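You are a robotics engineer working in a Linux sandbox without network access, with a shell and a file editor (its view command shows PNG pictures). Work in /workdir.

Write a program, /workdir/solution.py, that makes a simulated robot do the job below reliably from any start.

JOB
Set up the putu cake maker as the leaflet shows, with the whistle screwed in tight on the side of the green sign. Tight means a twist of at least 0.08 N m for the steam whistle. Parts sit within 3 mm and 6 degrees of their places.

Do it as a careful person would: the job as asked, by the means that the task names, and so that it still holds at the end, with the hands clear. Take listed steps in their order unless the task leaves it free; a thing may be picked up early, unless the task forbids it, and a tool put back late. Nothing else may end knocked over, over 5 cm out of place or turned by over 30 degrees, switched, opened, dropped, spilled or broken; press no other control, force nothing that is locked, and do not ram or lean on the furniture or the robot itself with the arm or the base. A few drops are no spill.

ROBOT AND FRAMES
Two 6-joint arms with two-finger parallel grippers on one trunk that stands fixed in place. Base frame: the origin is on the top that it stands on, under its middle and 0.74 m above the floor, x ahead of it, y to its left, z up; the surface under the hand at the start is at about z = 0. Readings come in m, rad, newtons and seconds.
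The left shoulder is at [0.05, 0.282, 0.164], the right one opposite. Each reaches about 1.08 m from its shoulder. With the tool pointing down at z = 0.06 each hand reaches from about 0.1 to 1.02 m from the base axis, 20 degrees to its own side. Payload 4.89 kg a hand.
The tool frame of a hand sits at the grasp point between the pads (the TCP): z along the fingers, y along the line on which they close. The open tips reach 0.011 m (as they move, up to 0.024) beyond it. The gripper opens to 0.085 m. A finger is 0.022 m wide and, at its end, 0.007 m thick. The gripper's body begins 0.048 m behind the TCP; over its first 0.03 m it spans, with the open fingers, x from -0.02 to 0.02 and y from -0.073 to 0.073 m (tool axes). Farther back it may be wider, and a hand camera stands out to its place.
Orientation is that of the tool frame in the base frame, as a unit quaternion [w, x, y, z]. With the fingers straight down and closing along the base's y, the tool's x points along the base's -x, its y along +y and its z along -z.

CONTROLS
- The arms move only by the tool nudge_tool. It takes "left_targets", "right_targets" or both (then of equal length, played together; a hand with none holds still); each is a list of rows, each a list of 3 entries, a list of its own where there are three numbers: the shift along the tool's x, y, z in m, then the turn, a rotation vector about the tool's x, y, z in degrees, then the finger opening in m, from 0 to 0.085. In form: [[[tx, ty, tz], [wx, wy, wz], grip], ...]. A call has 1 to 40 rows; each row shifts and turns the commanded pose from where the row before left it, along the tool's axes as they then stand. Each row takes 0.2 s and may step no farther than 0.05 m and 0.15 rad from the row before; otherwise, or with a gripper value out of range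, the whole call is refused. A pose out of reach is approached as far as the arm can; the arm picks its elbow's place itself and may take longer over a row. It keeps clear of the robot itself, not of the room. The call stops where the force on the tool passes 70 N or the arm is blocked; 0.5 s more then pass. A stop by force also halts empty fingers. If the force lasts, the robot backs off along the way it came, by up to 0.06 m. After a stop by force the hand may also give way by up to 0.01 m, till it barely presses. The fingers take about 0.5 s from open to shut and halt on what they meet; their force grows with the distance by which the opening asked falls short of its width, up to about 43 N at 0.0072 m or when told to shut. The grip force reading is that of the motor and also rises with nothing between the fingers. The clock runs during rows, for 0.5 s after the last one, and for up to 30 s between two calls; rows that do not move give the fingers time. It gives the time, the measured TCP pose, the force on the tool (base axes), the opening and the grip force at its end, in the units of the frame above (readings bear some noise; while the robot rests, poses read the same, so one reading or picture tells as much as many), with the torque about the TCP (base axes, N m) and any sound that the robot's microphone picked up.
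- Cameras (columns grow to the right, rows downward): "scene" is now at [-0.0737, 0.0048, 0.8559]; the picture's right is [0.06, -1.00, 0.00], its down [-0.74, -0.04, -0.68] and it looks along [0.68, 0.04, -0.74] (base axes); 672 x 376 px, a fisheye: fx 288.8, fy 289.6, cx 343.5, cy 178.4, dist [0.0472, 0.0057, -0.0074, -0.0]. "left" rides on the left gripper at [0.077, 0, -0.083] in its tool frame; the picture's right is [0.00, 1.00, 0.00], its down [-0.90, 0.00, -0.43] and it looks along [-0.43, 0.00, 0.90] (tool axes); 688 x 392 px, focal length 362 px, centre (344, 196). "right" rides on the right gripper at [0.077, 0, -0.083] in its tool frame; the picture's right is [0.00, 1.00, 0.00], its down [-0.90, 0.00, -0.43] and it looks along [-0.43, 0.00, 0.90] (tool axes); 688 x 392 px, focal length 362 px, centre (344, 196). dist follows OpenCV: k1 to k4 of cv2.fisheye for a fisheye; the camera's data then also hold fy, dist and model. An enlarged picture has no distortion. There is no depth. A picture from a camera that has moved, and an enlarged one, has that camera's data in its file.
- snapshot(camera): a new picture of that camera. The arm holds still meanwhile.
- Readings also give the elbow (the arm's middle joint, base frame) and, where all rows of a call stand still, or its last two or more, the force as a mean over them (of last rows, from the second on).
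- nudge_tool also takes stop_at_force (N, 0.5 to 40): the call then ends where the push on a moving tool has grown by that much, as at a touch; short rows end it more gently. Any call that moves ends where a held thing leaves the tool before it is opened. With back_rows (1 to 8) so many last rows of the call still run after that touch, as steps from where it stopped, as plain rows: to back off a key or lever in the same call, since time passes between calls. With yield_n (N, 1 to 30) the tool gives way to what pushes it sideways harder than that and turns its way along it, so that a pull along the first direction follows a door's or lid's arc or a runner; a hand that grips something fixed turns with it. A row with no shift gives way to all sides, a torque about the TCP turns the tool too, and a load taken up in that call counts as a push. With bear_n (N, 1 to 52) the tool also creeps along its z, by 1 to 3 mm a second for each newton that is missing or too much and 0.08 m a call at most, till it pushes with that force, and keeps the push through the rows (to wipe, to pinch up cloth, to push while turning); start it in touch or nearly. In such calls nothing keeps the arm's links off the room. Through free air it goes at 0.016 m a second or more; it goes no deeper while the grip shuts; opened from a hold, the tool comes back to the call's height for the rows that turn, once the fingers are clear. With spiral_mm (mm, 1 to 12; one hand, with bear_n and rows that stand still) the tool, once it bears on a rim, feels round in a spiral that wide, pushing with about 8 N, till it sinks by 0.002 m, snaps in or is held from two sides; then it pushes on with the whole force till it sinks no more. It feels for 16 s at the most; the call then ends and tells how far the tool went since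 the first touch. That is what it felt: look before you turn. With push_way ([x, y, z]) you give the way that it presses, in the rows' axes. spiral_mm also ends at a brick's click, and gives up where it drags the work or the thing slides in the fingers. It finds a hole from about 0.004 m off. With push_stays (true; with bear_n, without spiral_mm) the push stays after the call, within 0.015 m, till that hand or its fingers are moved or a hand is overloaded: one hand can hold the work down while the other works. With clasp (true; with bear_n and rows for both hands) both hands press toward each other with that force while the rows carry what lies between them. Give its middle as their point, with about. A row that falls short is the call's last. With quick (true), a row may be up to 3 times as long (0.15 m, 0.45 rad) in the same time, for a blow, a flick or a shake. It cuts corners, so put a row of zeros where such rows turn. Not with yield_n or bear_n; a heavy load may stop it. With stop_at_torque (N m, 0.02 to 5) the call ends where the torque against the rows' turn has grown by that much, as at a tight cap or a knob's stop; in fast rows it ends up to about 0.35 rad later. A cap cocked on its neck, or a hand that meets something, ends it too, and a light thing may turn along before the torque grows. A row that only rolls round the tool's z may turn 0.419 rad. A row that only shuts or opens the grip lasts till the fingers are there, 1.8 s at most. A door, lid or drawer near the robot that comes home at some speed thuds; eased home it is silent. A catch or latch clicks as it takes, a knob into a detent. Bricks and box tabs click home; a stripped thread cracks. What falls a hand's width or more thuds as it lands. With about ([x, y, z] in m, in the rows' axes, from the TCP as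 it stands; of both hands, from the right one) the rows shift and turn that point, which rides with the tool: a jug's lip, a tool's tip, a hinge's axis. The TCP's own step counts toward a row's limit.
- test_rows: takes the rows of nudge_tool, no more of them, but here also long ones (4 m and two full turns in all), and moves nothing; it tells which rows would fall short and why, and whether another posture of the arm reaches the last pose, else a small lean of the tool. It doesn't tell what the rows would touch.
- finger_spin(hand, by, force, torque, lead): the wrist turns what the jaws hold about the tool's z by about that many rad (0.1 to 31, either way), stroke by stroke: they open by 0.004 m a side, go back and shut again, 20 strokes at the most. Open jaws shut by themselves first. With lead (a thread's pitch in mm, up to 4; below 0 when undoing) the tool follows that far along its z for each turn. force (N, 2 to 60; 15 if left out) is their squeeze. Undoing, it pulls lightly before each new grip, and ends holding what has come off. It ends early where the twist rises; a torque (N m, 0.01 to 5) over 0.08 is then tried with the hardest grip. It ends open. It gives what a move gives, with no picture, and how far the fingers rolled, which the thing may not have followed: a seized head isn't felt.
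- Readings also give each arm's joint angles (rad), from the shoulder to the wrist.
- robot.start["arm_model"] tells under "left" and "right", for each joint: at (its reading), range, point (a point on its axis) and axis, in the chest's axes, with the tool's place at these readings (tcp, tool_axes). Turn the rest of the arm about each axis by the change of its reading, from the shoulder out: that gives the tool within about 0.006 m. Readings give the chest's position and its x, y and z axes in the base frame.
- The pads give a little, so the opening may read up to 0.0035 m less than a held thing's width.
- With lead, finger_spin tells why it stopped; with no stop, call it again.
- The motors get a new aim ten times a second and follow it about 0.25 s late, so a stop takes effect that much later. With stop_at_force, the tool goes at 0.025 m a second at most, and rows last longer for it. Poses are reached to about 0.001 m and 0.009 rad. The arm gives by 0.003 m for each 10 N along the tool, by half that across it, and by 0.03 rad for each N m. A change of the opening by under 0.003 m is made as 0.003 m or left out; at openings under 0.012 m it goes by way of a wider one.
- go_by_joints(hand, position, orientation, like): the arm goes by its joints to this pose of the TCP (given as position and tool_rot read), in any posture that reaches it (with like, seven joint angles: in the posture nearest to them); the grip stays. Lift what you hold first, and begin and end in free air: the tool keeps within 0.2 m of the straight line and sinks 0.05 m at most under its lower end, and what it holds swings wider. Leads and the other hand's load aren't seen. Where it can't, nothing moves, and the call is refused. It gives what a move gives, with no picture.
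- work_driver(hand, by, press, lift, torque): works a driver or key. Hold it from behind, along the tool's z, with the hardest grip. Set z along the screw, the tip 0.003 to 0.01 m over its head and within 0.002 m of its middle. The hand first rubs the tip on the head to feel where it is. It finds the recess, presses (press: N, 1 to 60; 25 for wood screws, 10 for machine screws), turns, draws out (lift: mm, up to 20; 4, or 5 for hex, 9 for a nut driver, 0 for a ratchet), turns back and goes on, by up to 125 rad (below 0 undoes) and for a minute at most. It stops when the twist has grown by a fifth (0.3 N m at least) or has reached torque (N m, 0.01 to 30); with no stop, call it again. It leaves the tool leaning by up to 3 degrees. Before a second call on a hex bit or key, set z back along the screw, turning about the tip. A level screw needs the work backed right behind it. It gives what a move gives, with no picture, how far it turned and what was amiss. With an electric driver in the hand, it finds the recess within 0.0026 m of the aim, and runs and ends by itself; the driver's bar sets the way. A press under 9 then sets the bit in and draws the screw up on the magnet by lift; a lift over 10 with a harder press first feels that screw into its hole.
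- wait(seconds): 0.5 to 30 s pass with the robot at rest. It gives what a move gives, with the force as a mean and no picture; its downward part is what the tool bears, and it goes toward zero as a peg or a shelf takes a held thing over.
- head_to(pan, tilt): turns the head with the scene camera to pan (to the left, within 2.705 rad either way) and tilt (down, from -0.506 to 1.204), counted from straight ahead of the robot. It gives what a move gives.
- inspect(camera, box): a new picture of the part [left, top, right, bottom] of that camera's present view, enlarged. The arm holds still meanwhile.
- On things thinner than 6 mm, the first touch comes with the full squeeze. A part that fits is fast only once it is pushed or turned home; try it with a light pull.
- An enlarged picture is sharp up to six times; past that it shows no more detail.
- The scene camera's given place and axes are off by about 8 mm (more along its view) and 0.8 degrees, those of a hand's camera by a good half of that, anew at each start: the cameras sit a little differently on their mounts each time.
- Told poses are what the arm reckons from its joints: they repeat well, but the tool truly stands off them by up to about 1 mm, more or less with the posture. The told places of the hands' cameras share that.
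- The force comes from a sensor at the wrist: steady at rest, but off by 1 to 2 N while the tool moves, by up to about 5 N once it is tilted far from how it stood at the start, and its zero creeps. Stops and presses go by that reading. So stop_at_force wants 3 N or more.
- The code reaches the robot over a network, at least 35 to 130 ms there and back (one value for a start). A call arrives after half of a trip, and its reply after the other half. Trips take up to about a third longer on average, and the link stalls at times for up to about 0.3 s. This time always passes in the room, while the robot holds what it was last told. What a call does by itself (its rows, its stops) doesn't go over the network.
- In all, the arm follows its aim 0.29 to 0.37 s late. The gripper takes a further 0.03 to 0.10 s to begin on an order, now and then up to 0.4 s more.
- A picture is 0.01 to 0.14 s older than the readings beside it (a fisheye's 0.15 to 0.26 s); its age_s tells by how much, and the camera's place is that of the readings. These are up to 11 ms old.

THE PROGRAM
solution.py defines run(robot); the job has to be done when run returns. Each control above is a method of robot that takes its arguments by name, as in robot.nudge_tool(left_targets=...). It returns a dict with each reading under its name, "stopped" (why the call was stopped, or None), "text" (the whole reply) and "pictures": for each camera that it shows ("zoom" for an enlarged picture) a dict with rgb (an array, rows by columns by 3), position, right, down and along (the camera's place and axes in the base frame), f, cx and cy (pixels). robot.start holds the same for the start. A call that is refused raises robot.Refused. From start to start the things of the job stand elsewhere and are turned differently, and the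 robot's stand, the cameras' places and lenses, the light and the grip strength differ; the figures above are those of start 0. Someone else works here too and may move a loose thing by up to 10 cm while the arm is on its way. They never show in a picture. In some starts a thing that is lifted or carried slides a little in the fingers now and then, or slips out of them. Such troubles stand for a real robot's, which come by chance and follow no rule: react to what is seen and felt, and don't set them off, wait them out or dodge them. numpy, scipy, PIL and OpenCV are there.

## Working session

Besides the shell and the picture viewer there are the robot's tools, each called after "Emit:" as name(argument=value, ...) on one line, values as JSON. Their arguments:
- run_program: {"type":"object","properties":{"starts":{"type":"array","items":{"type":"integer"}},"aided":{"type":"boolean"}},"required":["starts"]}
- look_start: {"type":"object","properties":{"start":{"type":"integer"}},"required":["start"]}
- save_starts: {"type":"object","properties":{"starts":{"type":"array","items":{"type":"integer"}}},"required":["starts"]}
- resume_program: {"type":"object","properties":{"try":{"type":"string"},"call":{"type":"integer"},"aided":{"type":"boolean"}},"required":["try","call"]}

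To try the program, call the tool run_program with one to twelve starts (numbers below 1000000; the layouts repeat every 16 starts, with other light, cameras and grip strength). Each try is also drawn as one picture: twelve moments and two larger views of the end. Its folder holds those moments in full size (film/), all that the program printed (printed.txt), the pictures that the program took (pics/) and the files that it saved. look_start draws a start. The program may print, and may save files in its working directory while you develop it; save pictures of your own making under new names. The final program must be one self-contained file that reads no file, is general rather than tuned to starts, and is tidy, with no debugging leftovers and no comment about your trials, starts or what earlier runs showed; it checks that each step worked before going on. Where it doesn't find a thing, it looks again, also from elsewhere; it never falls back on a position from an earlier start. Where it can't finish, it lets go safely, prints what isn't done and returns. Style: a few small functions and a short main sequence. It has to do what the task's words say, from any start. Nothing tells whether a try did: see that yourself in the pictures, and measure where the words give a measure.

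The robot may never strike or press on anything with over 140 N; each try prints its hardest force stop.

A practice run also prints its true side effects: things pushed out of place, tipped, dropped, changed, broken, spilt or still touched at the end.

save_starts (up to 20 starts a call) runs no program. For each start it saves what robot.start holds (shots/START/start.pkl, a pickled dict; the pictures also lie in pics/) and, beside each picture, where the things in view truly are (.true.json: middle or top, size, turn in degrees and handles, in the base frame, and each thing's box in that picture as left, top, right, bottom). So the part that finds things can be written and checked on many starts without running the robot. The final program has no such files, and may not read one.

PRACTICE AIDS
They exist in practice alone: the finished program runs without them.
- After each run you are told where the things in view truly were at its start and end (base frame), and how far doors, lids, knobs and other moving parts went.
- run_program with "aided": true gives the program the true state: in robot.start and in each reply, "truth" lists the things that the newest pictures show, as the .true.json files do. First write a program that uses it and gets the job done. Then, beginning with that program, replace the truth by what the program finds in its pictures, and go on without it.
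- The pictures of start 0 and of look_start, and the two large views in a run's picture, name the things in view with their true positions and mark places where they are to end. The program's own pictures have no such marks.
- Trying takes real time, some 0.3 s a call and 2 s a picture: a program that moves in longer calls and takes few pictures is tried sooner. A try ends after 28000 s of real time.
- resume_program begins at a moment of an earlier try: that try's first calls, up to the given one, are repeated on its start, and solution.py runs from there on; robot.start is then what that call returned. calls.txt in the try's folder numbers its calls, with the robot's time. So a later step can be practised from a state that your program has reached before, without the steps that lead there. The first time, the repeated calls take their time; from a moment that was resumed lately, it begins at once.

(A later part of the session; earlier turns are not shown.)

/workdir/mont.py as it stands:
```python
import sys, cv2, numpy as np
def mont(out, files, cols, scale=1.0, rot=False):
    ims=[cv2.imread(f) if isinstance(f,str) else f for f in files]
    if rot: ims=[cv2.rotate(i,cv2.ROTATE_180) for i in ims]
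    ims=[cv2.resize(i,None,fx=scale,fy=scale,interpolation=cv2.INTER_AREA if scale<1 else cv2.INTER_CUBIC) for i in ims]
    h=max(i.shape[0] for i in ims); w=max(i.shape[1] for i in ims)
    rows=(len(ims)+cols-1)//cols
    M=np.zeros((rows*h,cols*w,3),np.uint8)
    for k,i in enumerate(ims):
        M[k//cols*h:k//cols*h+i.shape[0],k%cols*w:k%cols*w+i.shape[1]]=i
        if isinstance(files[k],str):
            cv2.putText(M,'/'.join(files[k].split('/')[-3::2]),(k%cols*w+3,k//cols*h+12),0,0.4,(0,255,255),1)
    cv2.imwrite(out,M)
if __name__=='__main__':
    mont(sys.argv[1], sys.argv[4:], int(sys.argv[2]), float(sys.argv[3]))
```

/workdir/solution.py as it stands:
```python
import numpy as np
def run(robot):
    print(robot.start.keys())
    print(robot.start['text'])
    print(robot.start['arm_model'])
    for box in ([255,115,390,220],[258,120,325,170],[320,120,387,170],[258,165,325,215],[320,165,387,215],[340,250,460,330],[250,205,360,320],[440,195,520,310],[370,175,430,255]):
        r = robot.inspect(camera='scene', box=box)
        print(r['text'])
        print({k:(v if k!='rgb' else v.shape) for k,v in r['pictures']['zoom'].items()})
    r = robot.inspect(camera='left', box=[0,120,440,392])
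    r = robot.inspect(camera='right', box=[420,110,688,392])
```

View /workdir/v/a.png

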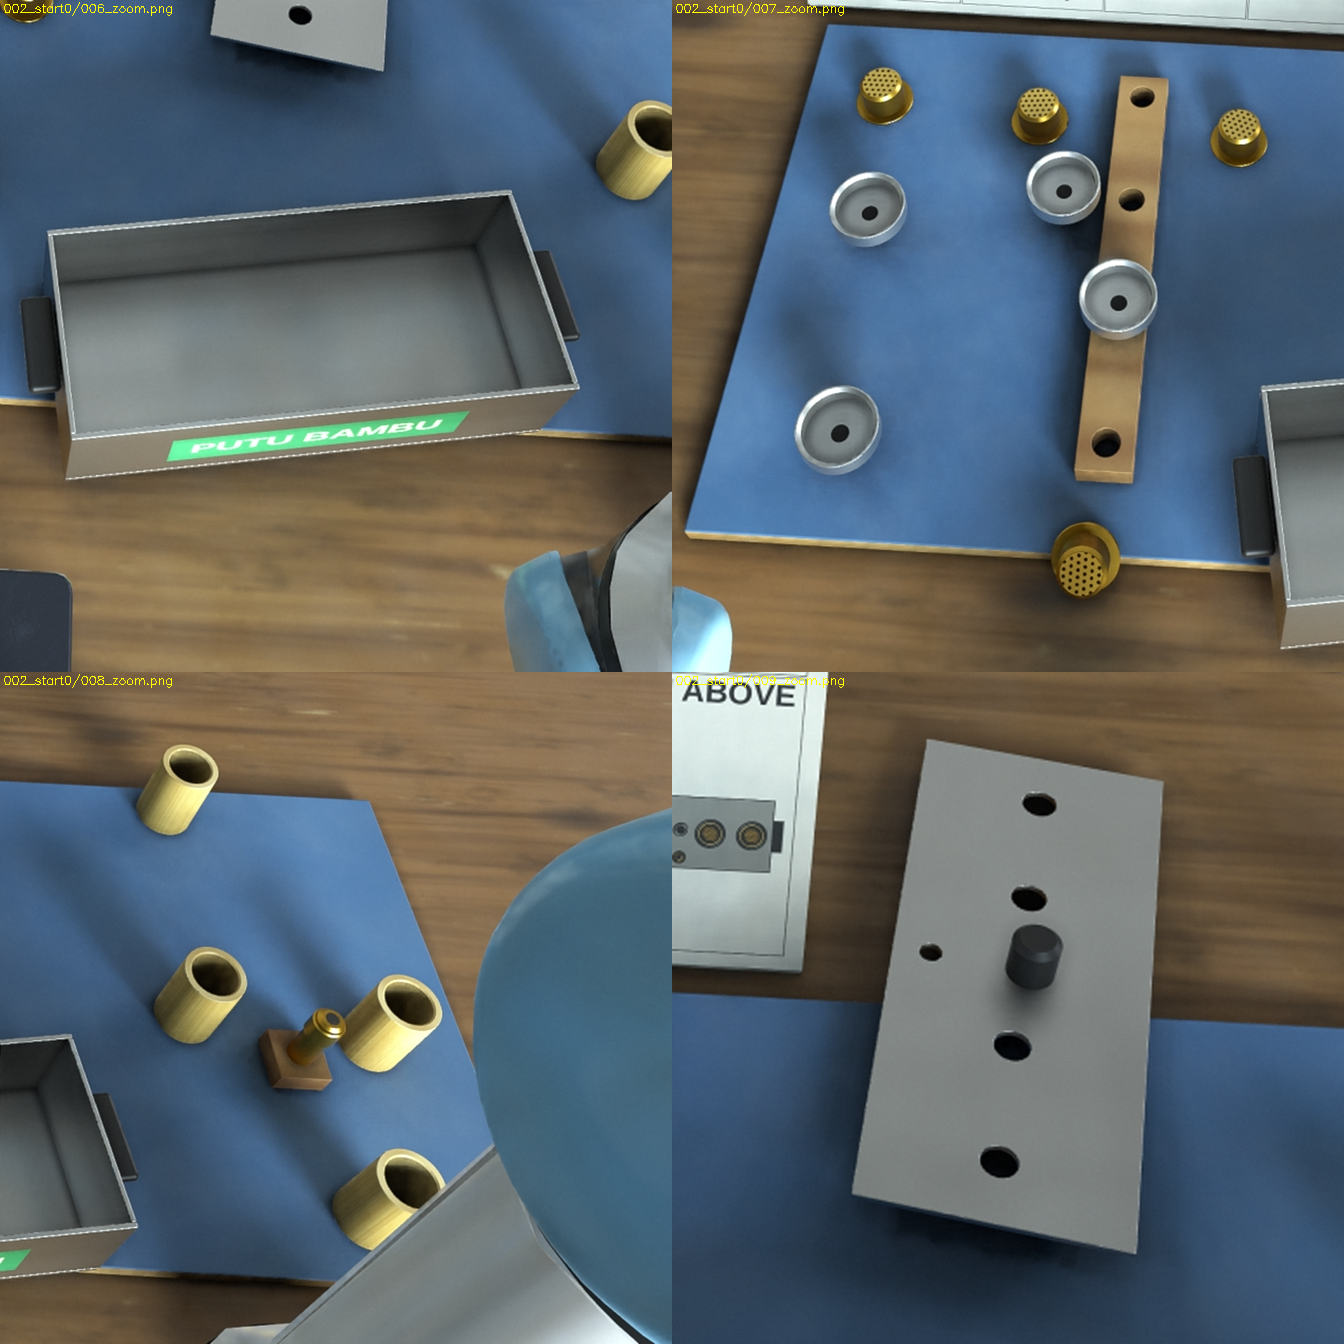

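```bash
cd /workdir; python3 - <<'EOF'
import json, pickle, numpy as np
for s in range(16):
    d=json.load(open(f'shots/{s}/pics/000_scene.true.json'))
    st=pickle.load(open(f'shots/{s}/start.pkl','rb'))
    print('start',s, st['left_position'], st['right_position'], st['head pan, tilt'], st['chest position'], st['pictures']['scene']['position'])
    for t in sorted(d['things'],key=lambda t:t['name']):
        nm=t['name'].replace('putu ','')
        sz = t['size'] if any(k in nm for k in ('boiler','whistle')) else ''
        print('   ',nm[:14],t['centre'][:2],t['foot_top_z'],int(t['yaw']) if any(k in nm for k in ('boiler','leaf')) else '', ('TILT %d'%t['tilt']) if t['tilt'] else '', sz, end=';')
    print()
EOF
python3 - <<'EOF'
import sys; sys.path.insert(0,'/workdir')
from mont import mont
import cv2
ims=[cv2.imread(f'/workdir/shots/{s}/pics/000_scene.png')[100:376,170:570] for s in range(16)]
mont('/workdir/v/a.png',ims,4,1.0)
EOF
```

```text
start 0 [0.5008, 0.2535, 0.3429] [0.5315, -0.1811, 0.2814] [0.056, 0.827] [-0.0, 0.0001, 0.1637] [-0.0737  0.0048  0.8559]
    boiler lid [0.533, -0.195] [-0.001, 0.058] 169 TILT 5 [0.274, 0.114, 0.035];    brass strainer [0.171, 0.08] [0.0, 0.04]  TILT 39 ;    brass strainer [0.441, 0.01] [0.012, 0.034]   ;    brass strainer [0.448, 0.142] [0.012, 0.034]   ;    brass strainer [0.457, 0.247] [0.012, 0.034]   ;    bamboo mould [0.217, -0.458] [0.012, 0.072]   ;    bamboo mould [0.338, -0.379] [0.012, 0.072]   ;    bamboo mould [0.327, -0.495] [0.012, 0.072]   ;    bamboo mould [0.498, -0.402] [0.012, 0.072]   ;    boiler [0.212, -0.15] [0.012, 0.087] -81  [0.306, 0.11, 0.075];    cake maker lea [0.635, 0.11] [0.0, 0.265] -90  ;    steam nozzle [0.225, 0.22] [0.012, 0.051]   ;    steam nozzle [0.31, 0.075] [0.014, 0.053]   ;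    steam nozzle [0.381, 0.116] [0.012, 0.051]   ;    steam nozzle [0.359, 0.232] [0.012, 0.051]   ;    steam whistle [0.31, -0.44] [0.019, 0.078]   [0.019, 0.019, 0.059];
start 1 [0.5293, 0.1867, 0.3378] [0.5455, -0.2624, 0.3647] [-0.681, 1.082] [0.0001, -0.0001, 0.1641] [-0.1062 -0.0435  0.8359]
    blue work boar [0.335, -0.23] [0.0, 0.028]   ;    boiler lid [0.43, -0.23] [0.012, 0.047] -90  [0.274, 0.114, 0.035];    brass strainer [0.173, -0.016] [0.012, 0.034]   ;    brass strainer [0.348, 0.151] [0.012, 0.034]   ;    brass strainer [0.319, 0.089] [0.012, 0.034]   ;    brass strainer [0.427, 0.146] [0.012, 0.034]   ;    bamboo mould [0.375, -0.416] [0.012, 0.072]   ;    bamboo mould [0.472, -0.519] [0.012, 0.072]   ;    boiler [0.275, -0.23] [0.012, 0.087] -90  [0.306, 0.11, 0.075];    cake maker lea [0.627, -0.018] [0.0, 0.265] -89  ;    steam nozzle [0.249, 0.126] [0.012, 0.051]   ;    steam nozzle [0.296, 0.011] [0.012, 0.051]   ;    steam nozzle [0.372, -0.025] [0.014, 0.053]   ;    steam nozzle [0.442, 0.02] [-0.006, 0.06]  TILT 61 ;
start 2 [0.6191, 0.4047, 0.2721] [0.5357, -0.1666, 0.3732] [0.019, 1.19] [-0.0, -0.0001, 0.164] [-0.0994  0.0011  0.829 ]
    boiler lid [0.43, -0.105] [0.012, 0.047] -91  [0.274, 0.114, 0.035];    brass strainer [0.232, 0.268] [0.012, 0.034]   ;    brass strainer [0.301, 0.187] [0.012, 0.034]   ;    brass strainer [0.366, 0.138] [0.012, 0.034]   ;    brass strainer [0.495, 0.087] [0.012, 0.034]   ;    bamboo mould [0.204, -0.388] [0.012, 0.072]   ;    bamboo mould [0.428, -0.412] [0.012, 0.072]   ;    bamboo mould [0.548, -0.348] [-0.005, 0.041]  TILT 90 ;    bamboo mould [0.348, -0.442] [0.012, 0.072]   ;    boiler [0.249, -0.168] [0.012, 0.087] 108  [0.306, 0.11, 0.075];    cake maker lea [0.635, 0.16] [0.0, 0.265] -90  ;    steam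 nozzle [0.175, 0.117] [0.012, 0.051]   ;    steam nozzle [0.299, 0.102] [0.014, 0.053]   ;    steam nozzle [0.463, 0.232] [0.012, 0.051]   ;    steam nozzle [0.336, 0.255] [0.012, 0.051]   ;    steam whistle [0.29, -0.412] [0.019, 0.078]   [0.019, 0.019, 0.059];
start 3 [0.5422, 0.5081, 0.3132] [0.5233, -0.6775, 0.3869] [0.105, 0.974] [-0.0, 0.0, 0.1638] [-0.0833  0.0082  0.8439]
    boiler lid [0.435, -0.195] [0.012, 0.047] -100  [0.274, 0.114, 0.035];    brass strainer [0.193, 0.225] [0.012, 0.034]   ;    brass strainer [0.303, 0.144] [0.012, 0.034]   ;    brass strainer [0.438, 0.227] [0.012, 0.034]   ;    brass strainer [0.353, 0.234] [0.012, 0.034]   ;    bamboo mould [0.342, -0.406] [0.012, 0.072]   ;    bamboo mould [0.457, -0.423] [0.012, 0.072]   ;    boiler [0.274, -0.146] [0.012, 0.087] -92  [0.306, 0.11, 0.075];    steam nozzle [0.177, 0.12] [0.012, 0.051]   ;    steam nozzle [0.456, 0.013] [0.012, 0.051]   ;    steam nozzle [0.38, 0.102] [-0.006, 0.06]  TILT 61 ;    steam nozzle [0.365, 0.168] [0.012, 0.051]   ;
start 4 [0.5851, 0.355, 0.3411] [0.3674, -0.1282, 0.2741] [-0.33, 1.201] [0.0001, 0.0, 0.1641] [-0.1036 -0.0193  0.8285]
    blue work boar [0.342, -0.152] [0.0, 0.028]   ;    boiler lid [0.437, -0.151] [0.012, 0.047] -89  [0.274, 0.114, 0.035];    brass strainer [0.229, 0.191] [0.012, 0.034]   ;    brass strainer [0.371, 0.09] [0.012, 0.034]   ;    brass strainer [0.36, 0.159] [0.012, 0.034]   ;    brass strainer [0.46, 0.196] [0.012, 0.034]   ;    bamboo mould [0.23, -0.411] [0.012, 0.072]   ;    bamboo mould [0.356, -0.443] [0.012, 0.072]   ;    bamboo mould [0.343, -0.355] [0.012, 0.072]   ;    bamboo mould [0.32, -0.516] [0.012, 0.072]   ;    boiler [0.165, -0.199] [-0.001, 0.099] 5 TILT 5 [0.306, 0.11, 0.075];    steam nozzle [0.17, 0.071] [0.012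, 0.051]   ;    steam nozzle [0.329, 0.227] [0.012, 0.051]   ;    steam nozzle [0.33, -0.03] [0.012, 0.051]   ;    steam nozzle [0.496, 0.057] [-0.01, 0.064]  TILT 61 ;    steam whistle [0.307, -0.463] [0.019, 0.078]   [0.019, 0.019, 0.059];
start 5 [0.5852, 0.3781, 0.2699] [0.3249, -0.4647, 0.4346] [-0.002, 1.056] [0.0, -0.0001, 0.1639] [-8.870e-02 -2.000e-04  8.379e-01]
    boiler lid [0.43, -0.13] [0.012, 0.047] -90  [0.274, 0.114, 0.035];    brass strainer [0.187, 0.172] [0.012, 0.034]   ;    brass strainer [0.296, 0.16] [0.012, 0.034]   ;    brass strainer [0.346, 0.227] [0.012, 0.034]   ;    brass strainer [0.364, 0.143] [0.012, 0.034]   ;    bamboo mould [0.282, -0.39] [0.012, 0.072]   ;    bamboo mould [0.327, -0.484] [0.012, 0.072]   ;    bamboo mould [0.466, -0.383] [0.012, 0.072]   ;    boiler [0.241, -0.15] [0.012, 0.087] -104  [0.306, 0.11, 0.075];    cake maker lea [0.635, 0.11] [0.0, 0.265] -90  ;    steam nozzle [0.22, 0.075] [0.014, 0.053]   ;    steam nozzle [0.441, 0.234] [0.012, 0.051]   ;    steam nozzle [0.415, 0.05] [0.011, 0.055]  TILT 6 ;    steam nozzle [0.494, 0.054] [0.012, 0.051]   ;    steam whistle [0.295, -0.44] [0.019, 0.078]   [0.019, 0.019, 0.059];
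start 6 [0.6667, 0.3667, 0.2875] [0.547, -0.1258, 0.2965] [0.096, 0.983] [0.0001, -0.0, 0.1641] [-0.0838  0.0073  0.8433]
    blue work boar [0.336, -0.178] [0.0, 0.028]   ;    boiler lid [0.517, -0.3] [-0.001, 0.058] -172 TILT 5 [0.274, 0.114, 0.035];    brass strainer [0.19, 0.178] [0.012, 0.034]   ;    brass strainer [0.334, 0.205] [0.012, 0.034]   ;    brass strainer [0.467, 0.183] [0.012, 0.034]   ;    brass strainer [0.417, 0.096] [0.012, 0.034]   ;    bamboo mould [0.332, -0.386] [0.012, 0.072]   ;    bamboo mould [0.408, -0.428] [0.012, 0.072]   ;    boiler [0.276, -0.178] [0.012, 0.087] -90  [0.306, 0.11, 0.075];    cake maker lea [0.632, 0.018] [0.0, 0.265] -90  ;    steam nozzle [0.176, 0.036] [0.012, 0.051]   ;    steam nozzle [0.418, -0.154] [0.012, 0.051]   ;    steam nozzle [0.31, 0.093] [0.012, 0.051]   ;    steam nozzle [0.469, -0.072] [0.012, 0.051]   ;    steam whistle [0.296, -0.488] [0.019, 0.078]   [0.019, 0.019, 0.059];
start 7 [0.5468, 0.4444, 0.3259] [0.4739, -0.0276, 0.2841] [-0.096, 0.744] [-0.0, -0.0001, 0.164] [-0.0696 -0.0087  0.8633]
    boiler lid [0.489, -0.172] [0.012, 0.047] 7  [0.274, 0.114, 0.035];    brass strainer [0.24, 0.159] [0.012, 0.034]   ;    brass strainer [0.338, 0.257] [0.012, 0.034]   ;    brass strainer [0.402, 0.064] [0.012, 0.034]   ;    brass strainer [0.469, 0.273] [0.012, 0.034]   ;    bamboo mould [0.17, -0.309] [0.012, 0.072]   ;    bamboo mould [0.345, -0.461] [0.012, 0.072]   ;    bamboo mould [0.458, -0.374] [0.012, 0.072]   ;    bamboo mould [0.39, -0.388] [0.012, 0.072]   ;    boiler [0.228, -0.073] [0.012, 0.087] -73  [0.306, 0.11, 0.075];    cake maker lea [0.631, 0.149] [0.0, 0.265] -90  ;    steam nozzle [0.185, 0.272] [0.012, 0.051]   ;    steam nozzle [0.468, 0.153] [0.012, 0.051]   ;    steam nozzle [0.423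, -0.048] [0.012, 0.051]   ;    steam nozzle [0.474, 0.074] [0.012, 0.051]   ;    steam whistle [0.284, -0.411] [0.019, 0.078]   [0.019, 0.019, 0.059];
start 8 [0.4807, 0.6226, 0.3299] [0.3877, 0.0239, 0.3594] [0.016, 1.049] [-0.0001, -0.0001, 0.1641] [-0.0883  0.0012  0.8384]
    blue work boar [0.342, -0.045] [0.0, 0.028]   ;    boiler lid [0.437, -0.046] [0.012, 0.047] -90  [0.274, 0.114, 0.035];    brass strainer [0.422, 0.337] [0.012, 0.034]   ;    brass strainer [0.334, 0.242] [0.012, 0.034]   ;    brass strainer [0.475, 0.248] [0.012, 0.034]   ;    bamboo mould [0.227, -0.311] [0.012, 0.072]   ;    bamboo mould [0.325, -0.444] [0.012, 0.072]   ;    bamboo mould [0.505, -0.324] [0.012, 0.072]   ;    bamboo mould [0.384, -0.221] [0.012, 0.072]   ;    boiler [0.215, -0.054] [0.012, 0.087] -120  [0.306, 0.11, 0.075];    cake maker lea [0.63, 0.194] [0.0, 0.265] -91  ;    steam nozzle [0.19, 0.22] [0.012, 0.051]   ;    steam nozzle [0.406, 0.227] [0.012, 0.051]   ;    steam nozzle [0.38, 0.16] [0.014, 0.053]   ;    steam nozzle [0.456, 0.159] [0.014, 0.053]   ;    steam whistle [0.3, -0.355] [0.019, 0.078]   [0.019, 0.019, 0.059];
start 9 [0.5428, 0.5893, 0.3456] [0.5615, -0.0051, 0.3109] [0.244, 1.157] [-0.0001, -0.0001, 0.1639] [-0.0986  0.0154  0.831 ]
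    blue work boar [0.335, -0.03] [0.0, 0.028]   ;    boiler lid [0.444, -0.029] [0.012, 0.047] 79  [0.274, 0.114, 0.035];    brass strainer [0.173, 0.262] [0.012, 0.034]   ;    brass strainer [0.485, 0.178] [0.012, 0.034]   ;    brass strainer [0.357, 0.304] [0.012, 0.034]   ;    brass strainer [0.482, 0.35] [0.012, 0.034]   ;    bamboo mould [0.167, -0.313] [0.012, 0.072]   ;    bamboo mould [0.285, -0.439] [0.012, 0.072]   ;    bamboo mould [0.305, -0.259] [0.012, 0.072]   ;    bamboo mould [0.393, -0.259] [0.012, 0.072]   ;    boiler [0.198, -0.049] [0.012, 0.087] -119  [0.306, 0.11, 0.075];    cake maker lea [0.635, 0.21] [0.0, 0.265] -90  ;    steam nozzle [0.319, 0.237] [0.012, 0.051]   ;    steam nozzle [0.372, 0.175] [0.014, 0.053]   ;    steam nozzle [0.468, 0.277] [0.012, 0.051]   ;    steam whistle [0.295, -0.34] [0.019, 0.078]   [0.019, 0.019, 0.059];
start 10 [0.5421, 0.2682, 0.3435] [0.5414, -0.1483, 0.2881] [-0.382, 1.03] [0.0, -0.0001, 0.164] [-0.0921 -0.0273  0.8397]
    blue work boar [0.343, -0.217] [0.0, 0.028]   ;    boiler lid [0.419, -0.218] [0.012, 0.047] 96  [0.274, 0.114, 0.035];    brass strainer [0.188, 0.141] [0.012, 0.034]   ;    brass strainer [0.321, 0.089] [0.012, 0.034]   ;    brass strainer [0.38, 0.129] [0.012, 0.034]   ;    brass strainer [0.301, 0.152] [0.012, 0.034]   ;    bamboo mould [0.468, -0.529] [0.012, 0.072]   ;    bamboo mould [0.456, -0.45] [0.012, 0.072]   ;    boiler [0.224, -0.198] [0.012, 0.087] -84  [0.306, 0.11, 0.075];    cake maker lea [0.635, 0.01] [0.0, 0.265] -90  ;    steam nozzle [0.233, 0.032] [0.012, 0.051]   ;    steam nozzle [0.463, -0.035] [0.01, 0.055]  TILT 6 ;    steam nozzle [0.386, 0.06] [0.012, 0.051]   ;    steam nozzle [0.458, 0.155] [0.012, 0.051]   ;
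start 11 [0.5482, 0.3236, 0.3653] [0.4641, -0.1005, 0.3558] [-0.63, 1.147] [-0.0, -0.0, 0.1641] [-0.1082 -0.0378  0.8318]
    boiler lid [0.43, -0.13] [0.012, 0.047] -90  [0.274, 0.114, 0.035];    brass strainer [0.178, 0.09] [0.012, 0.034]   ;    brass strainer [0.357, 0.14] [0.012, 0.034]   ;    brass strainer [0.469, 0.236] [0.012, 0.034]   ;    brass strainer [0.486, 0.164] [0.012, 0.034]   ;    bamboo mould [0.227, -0.384] [0.012, 0.072]   ;    bamboo mould [0.502, -0.406] [0.012, 0.072]   ;    bamboo mould [0.395, -0.46] [0.012, 0.072]   ;    bamboo mould [0.426, -0.382] [0.012, 0.072]   ;    boiler [0.275, -0.13] [0.012, 0.087] -90  [0.306, 0.11, 0.075];    cake maker lea [0.627, 0.107] [0.0, 0.265] -90  ;    steam nozzle [0.254, 0.227] [0.012, 0.051]   ;    steam nozzle [0.296, 0.075] [0.014, 0.053]   ;    steam nozzle [0.358, 0.217] [0.012, 0.051]   ;    steam nozzle [0.448, 0.075] [0.014, 0.053]   ;    steam whistle [0.295, -0.44] [0.019, 0.078]   [0.019, 0.019, 0.059];
start 12 [0.3695, 0.5714, 0.3168] [0.3861, 0.0425, 0.3447] [-0.204, 0.838] [-0.0, 0.0001, 0.1639] [-0.0759 -0.0174  0.8551]
    blue work boar [0.335, -0.03] [0.0, 0.028]   ;    boiler lid [0.43, -0.03] [0.012, 0.047] -90  [0.274, 0.114, 0.035];    brass strainer [0.212, 0.222] [0.012, 0.034]   ;    brass strainer [0.402, 0.284] [0.012, 0.034]   ;    brass strainer [0.391, 0.211] [0.012, 0.034]   ;    brass strainer [0.339, 0.344] [0.012, 0.034]   ;    bamboo mould [0.273, -0.254] [0.012, 0.072]   ;    bamboo mould [0.372, -0.408] [0.012, 0.072]   ;    bamboo mould [0.391, -0.271] [0.012, 0.072]   ;    bamboo mould [0.477, -0.305] [0.012, 0.072]   ;    boiler [0.167, -0.044] [0.012, 0.087] 82  [0.306, 0.11, 0.075];    cake maker lea [0.635, 0.21] [0.0, 0.265] -90  ;    steam nozzle [0.296, 0.175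] [0.014, 0.053]   ;    steam nozzle [0.488, 0.242] [0.012, 0.051]   ;    steam nozzle [0.498, 0.335] [0.012, 0.051]   ;    steam whistle [0.295, -0.34] [0.019, 0.078]   [0.019, 0.019, 0.059];
start 13 [0.4385, 0.4351, 0.2965] [0.386, 0.0423, 0.3705] [-0.3, 1.059] [0.0001, -0.0, 0.1638] [-0.0923 -0.021   0.8376]
    blue work boar [0.335, -0.03] [0.0, 0.028]   ;    boiler lid [0.43, -0.03] [0.012, 0.047] -90  [0.274, 0.114, 0.035];    brass strainer [0.49, 0.267] [0.012, 0.034]   ;    brass strainer [0.375, 0.231] [0.012, 0.034]   ;    brass strainer [0.493, 0.185] [0.012, 0.034]   ;    bamboo mould [0.216, -0.303] [0.012, 0.072]   ;    bamboo mould [0.298, -0.424] [0.012, 0.072]   ;    bamboo mould [0.393, -0.347] [0.012, 0.072]   ;    bamboo mould [0.546, -0.404] [-0.004, 0.042]  TILT 90 ;    boiler [0.226, -0.059] [0.012, 0.087] -121  [0.306, 0.11, 0.075];    cake maker lea [0.629, 0.178] [0.0, 0.265] -89  ;    steam nozzle [0.22, 0.175] [0.014, 0.053]   ;    steam nozzle [0.297, 0.356] [0.012, 0.051]   ;    steam nozzle [0.487, 0.334] [0.012, 0.051]   ;    steam nozzle [0.324, 0.132] [-0.006, 0.06]  TILT 61 ;    steam whistle [0.295, -0.34] [0.019, 0.078]   [0.019, 0.019, 0.059];
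start 14 [0.4237, 0.4895, 0.2984] [0.3881, 0.0085, 0.3604] [-0.548, 1.201] [-0.0001, -0.0001, 0.1639] [-0.109  -0.0311  0.8284]
    blue work boar [0.333, -0.036] [0.0, 0.028]   ;    boiler lid [0.428, -0.037] [0.012, 0.047] -91  [0.274, 0.114, 0.035];    brass strainer [0.377, 0.31] [0.012, 0.034]   ;    brass strainer [0.303, 0.242] [0.012, 0.034]   ;    brass strainer [0.482, 0.256] [0.012, 0.034]   ;    bamboo mould [0.205, -0.308] [0.012, 0.072]   ;    bamboo mould [0.305, -0.444] [0.012, 0.072]   ;    bamboo mould [0.341, -0.321] [0.012, 0.072]   ;    bamboo mould [0.428, -0.29] [0.012, 0.072]   ;    boiler [0.129, -0.192] [-0.001, 0.096] -5 TILT 4 [0.306, 0.11, 0.075];    cake maker lea [0.625, 0.215] [0.0, 0.265] -90  ;    steam nozzle [0.26, 0.327] [0.012, 0.051]   ;    steam nozzle [0.296, 0.169] [0.014, 0.053]   ;    steam nozzle [0.385, 0.129] [-0.001, 0.059]  TILT 48 ;    steam nozzle [0.492, 0.179] [-0.01, 0.064]  TILT 61 ;    steam whistle [0.29, -0.346] [0.019, 0.078]   [0.019, 0.019, 0.059];
start 15 [0.6639, 0.3382, 0.291] [0.5453, -0.1325, 0.2708] [0.279, 0.89] [-0.0, 0.0002, 0.164] [-0.0806  0.0228  0.8506]
    boiler lid [0.532, -0.191] [-0.001, 0.056] -171 TILT 4 [0.274, 0.114, 0.035];    brass strainer [0.155, 0.239] [-0.004, 0.041]  TILT 31 ;    brass strainer [0.494, 0.01] [0.012, 0.034]   ;    brass strainer [0.47, 0.163] [0.012, 0.034]   ;    brass strainer [0.485, 0.093] [0.012, 0.034]   ;    bamboo mould [0.191, -0.39] [0.012, 0.072]   ;    bamboo mould [0.411, -0.33] [0.012, 0.072]   ;    bamboo mould [0.351, -0.448] [0.012, 0.072]   ;    bamboo mould [0.492, -0.374] [0.012, 0.072]   ;    boiler [0.198, -0.19] [0.012, 0.087] 140  [0.306, 0.11, 0.075];    cake maker lea [0.635, 0.16] [0.0, 0.265] -90  ;    steam nozzle [0.23, 0.274] [0.012, 0.051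]   ;    steam nozzle [0.341, 0.277] [0.012, 0.051]   ;    steam nozzle [0.385, 0.172] [-0.004, 0.059]  TILT 61 ;    steam nozzle [0.488, 0.288] [0.012, 0.051]   ;    steam whistle [0.295, -0.39] [0.019, 0.078]   [0.019, 0.019, 0.059];
```

View /workdir/v/a.png

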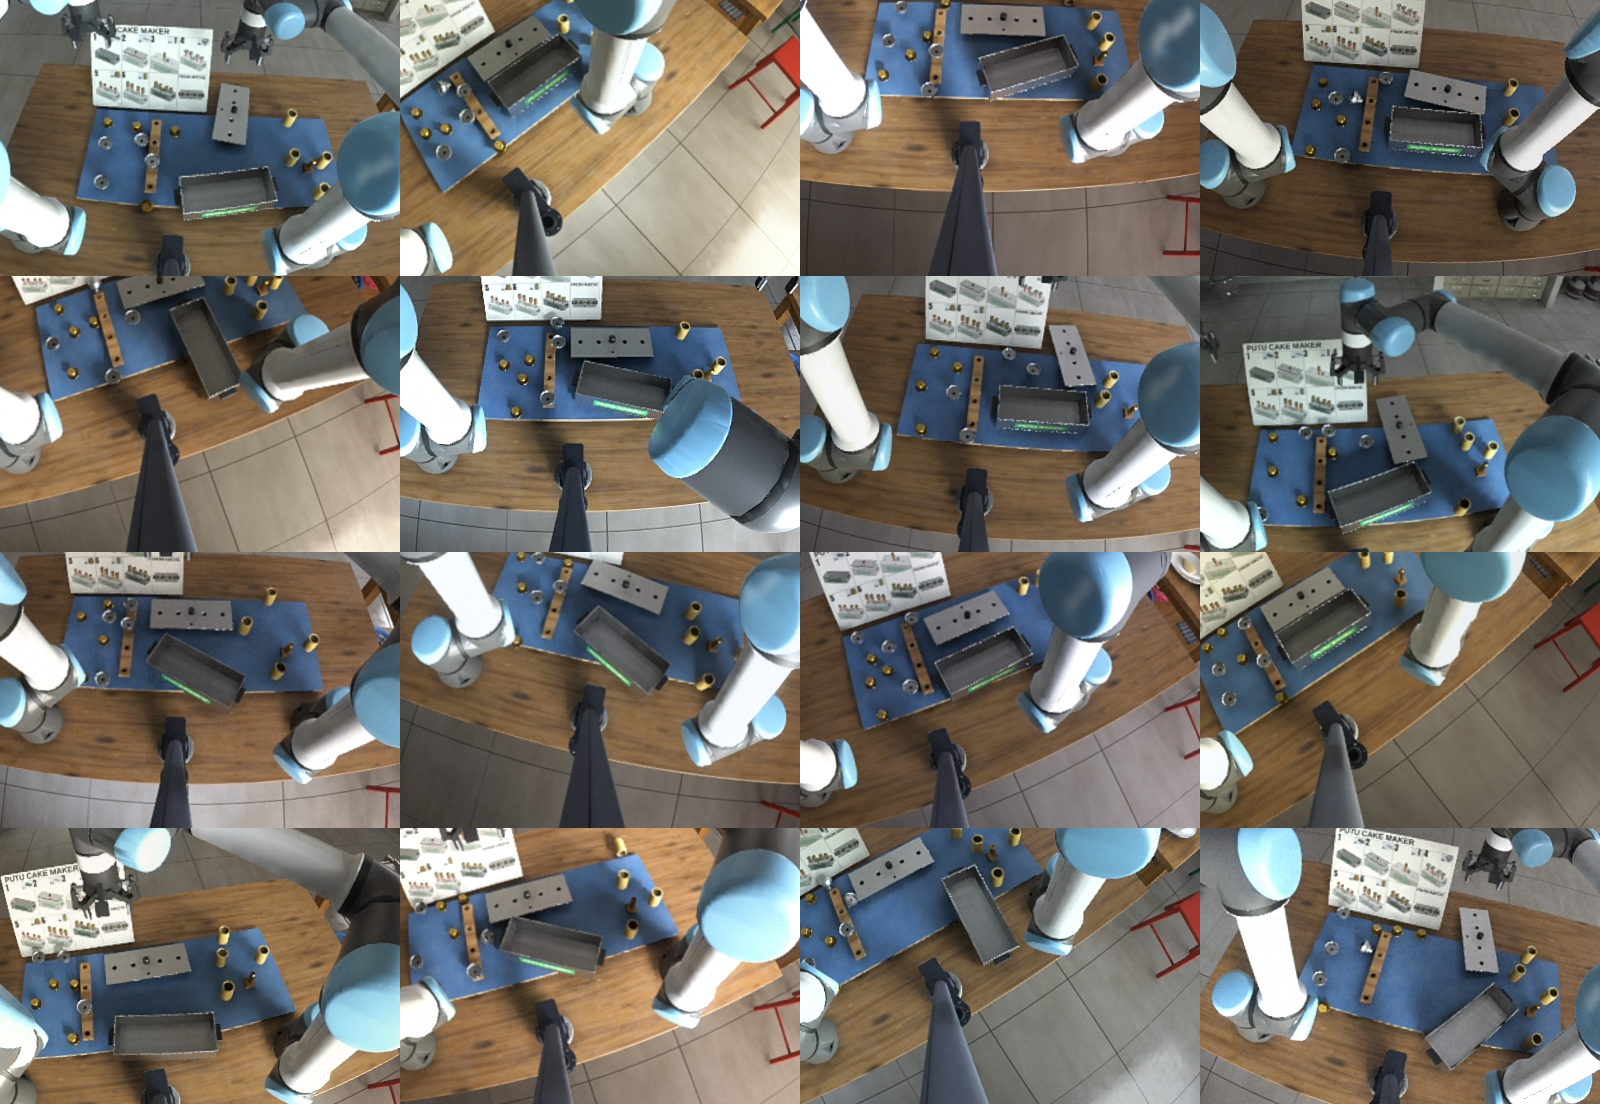

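```bash
cd /workdir; cat > explib.py <<'EOF'
import numpy as np, cv2, pickle
from scipy.spatial.transform import Rotation as Rot
Z=np.array([0,0,1.])
def unit(v): v=np.asarray(v,float); return v/np.linalg.norm(v)
def rotv(v): return Rot.from_rotvec(v).as_matrix()
def down(yaw=0.):
    return rotv(Z*np.radians(yaw))@np.diag([-1.,1,-1])
CAM=np.array([0.077,0,-0.083])
class Arm:
    def __init__(s,robot,side):
        s.robot=robot; s.side=side; s.grip=0.085; s.take(robot.start)
    def take(s,r):
        s.r=r; s.p=np.array(r[s.side+'_position']); q=r[s.side+'_tool_rot']
        s.R=Rot.from_quat([q[1],q[2],q[3],q[0]]).as_matrix(); s.q=np.array(r[s.side+'_joint angles']); return r
    def rows(s,p,R,step=0.045,turn=0.14,p0=None,R0=None):
        p0=s.p if p0 is None else p0; R0=s.R if R0 is None else R0
        w=Rot.from_matrix(R0.T@R).as_rotvec(); d=np.asarray(p)-p0
        n=max(1,int(np.ceil(max(np.linalg.norm(d)/step,np.linalg.norm(w)/turn))))
        return [[list(map(float,(R0@rotv(w*k/n)).T@d/n)),list(map(float,np.degrees(w/n))),s.grip] for k in range(n)]
    def go(s,p,R=None,step=0.045,**kw):
        R=s.R if R is None else R
        rows=s.rows(p,R,step)
        for i in range(0,len(rows),40):
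            r=s.take(s.robot.nudge_tool(**{s.side+'_targets':rows[i:i+40]},**kw))
        print(s.side,'go',np.round(p,4),'err mm',np.round((s.p-p)*1e3,1),'deg',np.round(np.degrees(Rot.from_matrix(s.R@R.T).as_rotvec()),2),r['stopped'],'F',r[s.side+'_ft_force'],'w',r[s.side+'_grip_width'],'t',r['t'])
        return r
    def setgrip(s,w):
        s.grip=w
        r=s.take(s.robot.nudge_tool(**{s.side+'_targets':[[[0,0,0],[0,0,0],w]]}))
        print('grip',w,r[s.side+'_grip_width'],r[s.side+'_grip_force'],r[s.side+'_ft_force'])
        return r
    def look(s,target,R,dist):
        along=R@unit([-0.43,0,0.9])
        return s.go(np.asarray(target)-along*dist-R@CAM,R)
    def zoom(s,target,size,cam=None):
        Rc=s.R@np.array([[0,1,0],[-.902,0,-.431],[-.431,0,.902]]).T
        c=Rc.T@(np.asarray(target)-s.p-s.R@CAM)
        u=344+362*c[0]/c[2]; v=196+362*c[1]/c[2]; h=362*size/c[2]/2
        box=[int(max(0,u-h*1.5)),int(max(0,v-h)),int(min(688,u+h*1.5)),int(min(392,v+h))]
        return s.robot.inspect(camera=s.side,box=box)
def things(r,name): return [t for t in r['truth'] if name in t['name']]
EOF
cat > body.py <<'EOF'
def run(robot):
    print(type(robot.start['truth']), str(robot.start['truth'])[:300])
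    L=Arm(robot,'left'); R=Arm(robot,'right')
    r=R.go(R.p+[0,0,0.05]); print(r['text']); print(r['pictures'].keys())
    r=R.go(R.p+[0,0,0.0005])
    r=R.go(R.p+[0.0005,0,0])
    r=R.go(R.p+[0.001,0,0])
    r=R.go(R.p+[0,0.002,0])
    for p in ([0.217,-0.458,0.07],[0.2,-0.42,0.07],[0.17,-0.309,0.07],[0.1,-0.19,0.12],[0.03,-0.19,0.12],[0.03,-0.19,0.22],[0.217,-0.458,0.2],[0.191,-0.39,0.06]):
      for yaw in (0,90,-90):
        rows=R.rows(p,down(yaw),1,3)
        t=robot.test_rows(right_targets=rows)
        print(p,yaw,t['text'])
    print(t.keys())
EOF
cat explib.py body.py > solution.py
```

```text
(no output)
```

Emit:
run_program(starts=[0], aided=true)

```text
start 0: the program ran to its end; ended at 6 s after 29 calls; force stops 0; side effects: none; picture: runs/003_start0/film.png
truly, at the start (base frame, m): putu boiler middle [0.212, -0.15, 0.05], turned -81.0 degrees; boiler lid middle [0.533, -0.195, 0.028], turned 169.0 degrees; steam nozzle middle [0.225, 0.22, 0.032], turned 123.0 degrees; brass strainer middle [0.171, 0.08, 0.02], turned 179.0 degrees; putu bamboo mould middle [0.217, -0.458, 0.042], turned 60.0 degrees; steam nozzle middle [0.31, 0.075, 0.034], turned -90.0 degrees; brass strainer middle [0.441, 0.01, 0.023], turned 136.0 degrees; putu bamboo mould middle [0.338, -0.379, 0.042], turned 151.0 degrees; steam nozzle middle [0.381, 0.116, 0.032], turned -113.0 degrees; brass strainer middle [0.448, 0.142, 0.023], turned -84.0 degrees; putu bamboo mould middle [0.327, -0.495, 0.042], turned 39.0 degrees; steam nozzle middle [0.359, 0.232, 0.032], turned -22.0 degrees; brass strainer middle [0.457, 0.247, 0.023], turned -89.0 degrees; putu bamboo mould middle [0.498, -0.402, 0.042], turned -146.0 degrees; steam whistle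 middle [0.31, -0.44, 0.049], turned -90.0 degrees; putu cake maker leaflet middle [0.635, 0.11, 0.133], turned -90.0 degrees
truly, at the end (base frame, m): putu boiler middle [0.212, -0.15, 0.05], turned -81.0 degrees; boiler lid middle [0.533, -0.195, 0.028], turned 169.0 degrees; steam nozzle middle [0.225, 0.22, 0.032], turned 123.0 degrees; brass strainer middle [0.171, 0.08, 0.02], turned 179.0 degrees; putu bamboo mould middle [0.217, -0.458, 0.042], turned 60.0 degrees; steam nozzle middle [0.31, 0.075, 0.034], turned -90.0 degrees; brass strainer middle [0.441, 0.01, 0.023], turned 136.0 degrees; putu bamboo mould middle [0.338, -0.379, 0.042], turned 151.0 degrees; steam nozzle middle [0.381, 0.116, 0.032], turned -113.0 degrees; brass strainer middle [0.448, 0.142, 0.023], turned -84.0 degrees; putu bamboo mould middle [0.327, -0.495, 0.042], turned 39.0 degrees; steam nozzle middle [0.359, 0.232, 0.032], turned -22.0 degrees; brass strainer middle [0.457, 0.247, 0.023], turned -89.0 degrees; putu bamboo mould middle [0.498, -0.402, 0.042], turned -146.0 degrees; steam whistle middle [0.31, -0.44, 0.049], turned -90.0 degrees; putu cake maker leaflet middle [0.635, 0.11, 0.133], turned -90.0 degrees
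oes with the tool turned by [-0.524, 0.0, 0.0] rad about the base axes)
[0.17, -0.309, 0.07] 90 right hand would fall short: row 1 (row 1: the arm would meet the robot's body; short by 0.074 m and 0.244 rad; no clear posture reaches the last pose from here; it does with the tool turned by [-0.524, 0.0, 0.0] rad about the base axes)
[0.17, -0.309, 0.07] -90 right hand would fall short: row 1 (row 1: the arm would meet the robot's body; short by 0.074 m and 0.244 rad; no clear posture reaches the last pose from here; it does with the tool turned by [-0.524, 0.0, 0.0] rad about the base axes)
[0.1, -0.19, 0.12] 0 every row is in reach
[0.1, -0.19, 0.12] 90 every row is in reach
[0.1, -0.19, 0.12] -90 every row is in reach
[0.03, -0.19, 0.12] 0 every row is in reach
[0.03, -0.19, 0.12] 90 every row is in reach
[0.03, -0.19, 0.12] -90 every row is in reach
[0.03, -0.19, 0.22] 0 every row is in reach
[0.03, -0.19, 0.22] 90 every row is in reach
[0.03, -0.19, 0.22] -90 every row is in reach
[0.217, -0.458, 0.2] 0 right hand would fall short: row 1 (row 1: the arm would meet the robot's body; short by 0.065 m and 0.0 rad; no clear posture reaches the last pose from here; it does with the tool turned by [-0.192, 0.192, 0.0] rad about the base axes)
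[0.217, -0.458, 0.2] 90 right hand would fall short: row 1 (row 1: the arm would meet the robot's body; short by 0.064 m and 0.227 rad; no clear posture reaches the last pose from here; it does with the tool turned by [-0.192, 0.192, 0.0] rad about the base axes)
[0.217, -0.458, 0.2] -90 right hand would fall short: row 1 (row 1: the arm would meet the robot's body; short by 0.064 m and 0.227 rad; no clear posture reaches the last pose from here; it does with the tool turned by [0.0, 0.262, 0.0] rad about the base axes)
[0.191, -0.39, 0.06] 0 right hand would fall short: row 1 (row 1: the arm would meet the robot's body; short by 0.099 m and 0.0 rad; no clear posture reaches the last pose from here; it does with the tool turned by [0.0, 0.524, 0.0] rad about the base axes)
[0.191, -0.39, 0.06] 90 right hand would fall short: row 1 (row 1: the arm would meet the robot's body; short by 0.098 m and 0.314 rad; no clear posture reaches the last pose from here)
[0.191, -0.39, 0.06] -90 right hand would fall short: row 1 (row 1: the arm would meet the robot's body; short by 0.081 m and 0.262 rad; no clear posture reaches the last pose from here)
dict_keys(['stopped', 'text', 'right hand would fall short', 'truth', 'pictures'])
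```

```bash
cd /workdir; cat $(ls -d runs/* | tail -1)/printed.txt | cut -c1-700; ls $(ls -d runs/* | tail -1)/pics
```

```text
<class 'list'> [{'name': 'putu boiler', 'centre': [0.212, -0.15, 0.05], 'size': [0.306, 0.11, 0.075], 'yaw': -81.0, 'tilt': 0, 'foot_top_z': [0.012, 0.087]}, {'name': 'boiler lid', 'centre': [0.533, -0.195, 0.028], 'size': [0.274, 0.114, 0.035], 'yaw': 169.0, 'tilt': 5, 'foot_top_z': [-0.001, 0.058]}, {'name': 'st
right go [ 0.5315 -0.1811  0.3314] err mm [0.  0.  0.2] deg [0.11 0.   0.  ] None F [0.3, -0.1, -0.6] w 0.0851 t 1.1
t: 1.1
left_position: [0.5008, 0.2535, 0.3429]
left_tool_rot: [0.0, -0.001, 1.0, 0.0]
left_ft_force: [0.0, 0.2, 0.2]
left_ft_torque: [-0.02, 0.0, 0.0]
left_grip_width: 0.0851
left_grip_force: 0.1
left_joint angles: [0.073, -0.094, 0.0, 1.672, 1.578, 1.571, 0.075]
left_elbow: [0.019, 0.4158, 0.5869]
right_position: [0.5315, -0.1811, 0.3316]
right_tool_rot: [0.0, -0.001, 1.0, 0.001]
right_ft_force: [0.3, -0.1, -0.6]
right_ft_torque: [0.01, 0.03, -0.01]
right_grip_width: 0.0851
right_grip_force: 0.1
right_joint angles: [0.211, 0.045, 0.0, 1.564, 1.611, 1.571, 0.211]
right_elbow: [0.0769, -0.4091, 0.589]
right joints allow a turn about the tool's z of: [2.793, -3.142]
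chest position: [-0.0, 0.0001, 0.1637]
chest axes: [[1.0, 0.0, 0.0], [0.0, 1.0, 0.0], [0.0, 0.0, 1.0]]
head pan, tilt: [0.056, 0.827]
dict_keys([])
right go [ 0.5315 -0.1811  0.3321] err mm [ 0.  -0.2  0.1] deg [-0.11 -0.   -0.  ] None F [0.1, -0.1, -0.6] w 0.0851 t 1.9
right go [ 0.532  -0.1813  0.3322] err mm [-0.4  0.   0. ] deg [0. 0. 0.] None F [0.3, -0.3, -0.4] w 0.0851 t 2.8
right go [ 0.5326 -0.1813  0.3322] err mm [-0.1  0.   0.1] deg [0. 0. 0.] None F [0.1, -0.2, -0.3] w 0.0851 t 3.6
right go [ 0.5325 -0.1793  0.3323] err mm [1.1 0.3 0. ] deg [0. 0. 0.] None F [0.3, -0.1, -0.4] w 0.0851 t 4.5
[0.217, -0.458, 0.07] 0 right hand would fall short: row 1 (row 1: the arm would meet the robot's body; short by 0.07 m and 0.0 rad; no clear posture reaches the last pose from here; it does with the tool turned by [-0.367, 0.367, 0.0] rad about the base axes)
[0.217, -0.458, 0.07] 90 right hand would fall short: row 1 (row 1: the arm would meet the robot's body; short by 0.085 m and 0.262 rad; no clear posture reaches the last pose from here; it does with the tool turned by [0.0, 0.262, 0.0] rad about the base axes)
[0.217, -0.458, 0.07] -90 right hand would fall short: row 1 (row 1: the arm would meet the robot's body; short by 0.072 m and 0.227 rad; no clear posture reaches the last pose from here; it does with the tool turned by [0.0, 0.524, 0.0] rad about the base axes)
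[0.2, -0.42, 0.07] 0 right hand would fall short: row 1 (row 1: the arm would meet the robot's body; short by 0.089 m and 0.0 rad; no clear posture reaches the last pose from here; it does with the tool turned by [-0.367, 0.367, 0.0] rad about the base axes)
[0.2, -0.42, 0.07] 90 right hand would fall short: row 1 (row 1: the arm would meet the robot's body; short by 0.1 m and 0.314 rad; no clear posture reaches the last pose from here; it does with the tool turned by [0.0, 0.524, 0.0] rad about the base axes)
[0.2, -0.42, 0.07] -90 right hand would fall short: row 1 (row 1: the arm would meet the robot's body; short by 0.074 m and 0.227 rad; no clear posture reaches the last pose from here; it does with the tool turned by [0.0, 0.524, 0.0] rad about the base axes)
[0.17, -0.309, 0.07] 0 right hand would fall short: row 1 (row 1: the arm would meet the robot's body; short by 0.079 m and 0.0 rad; no clear posture reaches the last pose from here; it does with the tool turned by [-0.524, 0.0, 0.0] rad about the base axes)
[0.17, -0.309, 0.07] 90 right hand would fall short: row 1 (row 1: the arm would meet the robot's body; short by 0.074 m and 0.244 rad; no clear posture reaches the last pose from here; it does with the tool turned by [-0.524, 0.0, 0.0] rad about the base axes)
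[0.17, -0.309, 0.07] -90 right hand would fall short: row 1 (row 1: the arm would meet the robot's body; short by 0.074 m and 0.244 rad; no clear posture reaches the last pose from here; it does with the tool turned by [-0.524, 0.0, 0.0] rad about the base axes)
[0.1, -0.19, 0.12] 0 every row is in reach
[0.1, -0.19, 0.12] 90 every row is in reach
[0.1, -0.19, 0.12] -90 every row is in reach
[0.03, -0.19, 0.12] 0 every row is in reach
[0.03, -0.19, 0.12] 90 every row is in reach
[0.03, -0.19, 0.12] -90 every row is in reach
[0.03, -0.19, 0.22] 0 every row is in reach
[0.03, -0.19, 0.22] 90 every row is in reach
[0.03, -0.19, 0.22] -90 every row is in reach
[0.217, -0.458, 0.2] 0 right hand would fall short: row 1 (row 1: the arm would meet the robot's body; short by 0.065 m and 0.0 rad; no clear posture reaches the last pose from here; it does with the tool turned by [-0.192, 0.192, 0.0] rad about the base axes)
[0.217, -0.458, 0.2] 90 right hand would fall short: row 1 (row 1: the arm would meet the robot's body; short by 0.064 m and 0.227 rad; no clear posture reaches the last pose from here; it does with the tool turned by [-0.192, 0.192, 0.0] rad about the base axes)
[0.217, -0.458, 0.2] -90 right hand would fall short: row 1 (row 1: the arm would meet the robot's body; short by 0.064 m and 0.227 rad; no clear posture reaches the last pose from here; it does with the tool turned by [0.0, 0.262, 0.0] rad about the base axes)
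[0.191, -0.39, 0.06] 0 right hand would fall short: row 1 (row 1: the arm would meet the robot's body; short by 0.099 m and 0.0 rad; no clear posture reaches the last pose from here; it does with the tool turned by [0.0, 0.524, 0.0] rad about the base axes)
[0.191, -0.39, 0.06] 90 right hand would fall short: row 1 (row 1: the arm would meet the robot's body; short by 0.098 m and 0.314 rad; no clear posture reaches the last pose from here)
[0.191, -0.39, 0.06] -90 right hand would fall short: row 1 (row 1: the arm would meet the robot's body; short by 0.081 m and 0.262 rad; no clear posture reaches the last pose from here)
dict_keys(['stopped', 'text', 'right hand would fall short', 'truth', 'pictures'])
000_left.json
000_left.png
000_right.json
000_right.png
000_scene.json
000_scene.png
```

```bash
cd /workdir; python3 - <<'EOF'
s=open('explib.py').read()
s=s.replace("s.grip=0.085; s.take(robot.start)","s.grip=0.085; s.take(robot.start); s.cp,s.cR=s.p,s.R")
s=s.replace("p0=s.p if p0 is None else p0; R0=s.R if R0 is None else R0","p0=s.cp if p0 is None else p0; R0=s.cR if R0 is None else R0")
s=s.replace("R=s.R if R is None else R\n","R=s.cR if R is None else R\n")
s=s.replace("        print(s.side,'go'","        s.cp,s.cR=(np.array(p,float),R) if not r['stopped'] else (s.p,s.R)\n        print(s.side,'go'")
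open('explib.py','w').write(s)
EOF
cat > body.py <<'EOF'
def side(a, yaw, pitch=0): return rotv(Z*np.radians(yaw))@rotv([0,-np.radians(64.5+pitch),0])@down(0)
def run(robot):
    L=Arm(robot,'left'); R=Arm(robot,'right')
    spot=np.array([0.42,0.03,0.33])
    R.go([0.42,-0.25,0.38],down(90))
    R.look(spot-[0,0,0.01],side(R,90),0.22)
    r=robot.snapshot(camera='right'); print(r['text'], r['pictures'].keys())
    for name,p,z in (('nozzle',[0.359,0.232],0.053),('strainer',[0.457,0.247],0.036)):
        L.look([*p,0.03],down(0),0.2); L.zoom([*p,0.03],0.07)
        L.go([*p,0.12],down(0)); L.go([*p,z]); robot.snapshot(camera='left')
        L.setgrip(0); robot.snapshot(camera='left'); L.go([*p,0.2]); L.go(spot)
        robot.snapshot(camera='right'); R.zoom(spot-[0,0,0.02],0.06)
        L.go(spot,rotv([np.radians(-35),0,0])@down(90)); R.zoom(spot+rotv([np.radians(-35),0,0])@[0,0,-0.02],0.07)
        robot.snapshot(camera='right');
        L.go([*p,0.2],down(0)); L.go([*p,z+0.001]); L.setgrip(0.085); L.go([*p,0.15])
    L.go(spot); robot.snapshot(camera='right')
    L.setgrip(0.05); robot.snapshot(camera='right')
    L.go(spot,down(90)); robot.snapshot(camera='right')
EOF
cat explib.py body.py > solution.py
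```

```text
(no output)
```

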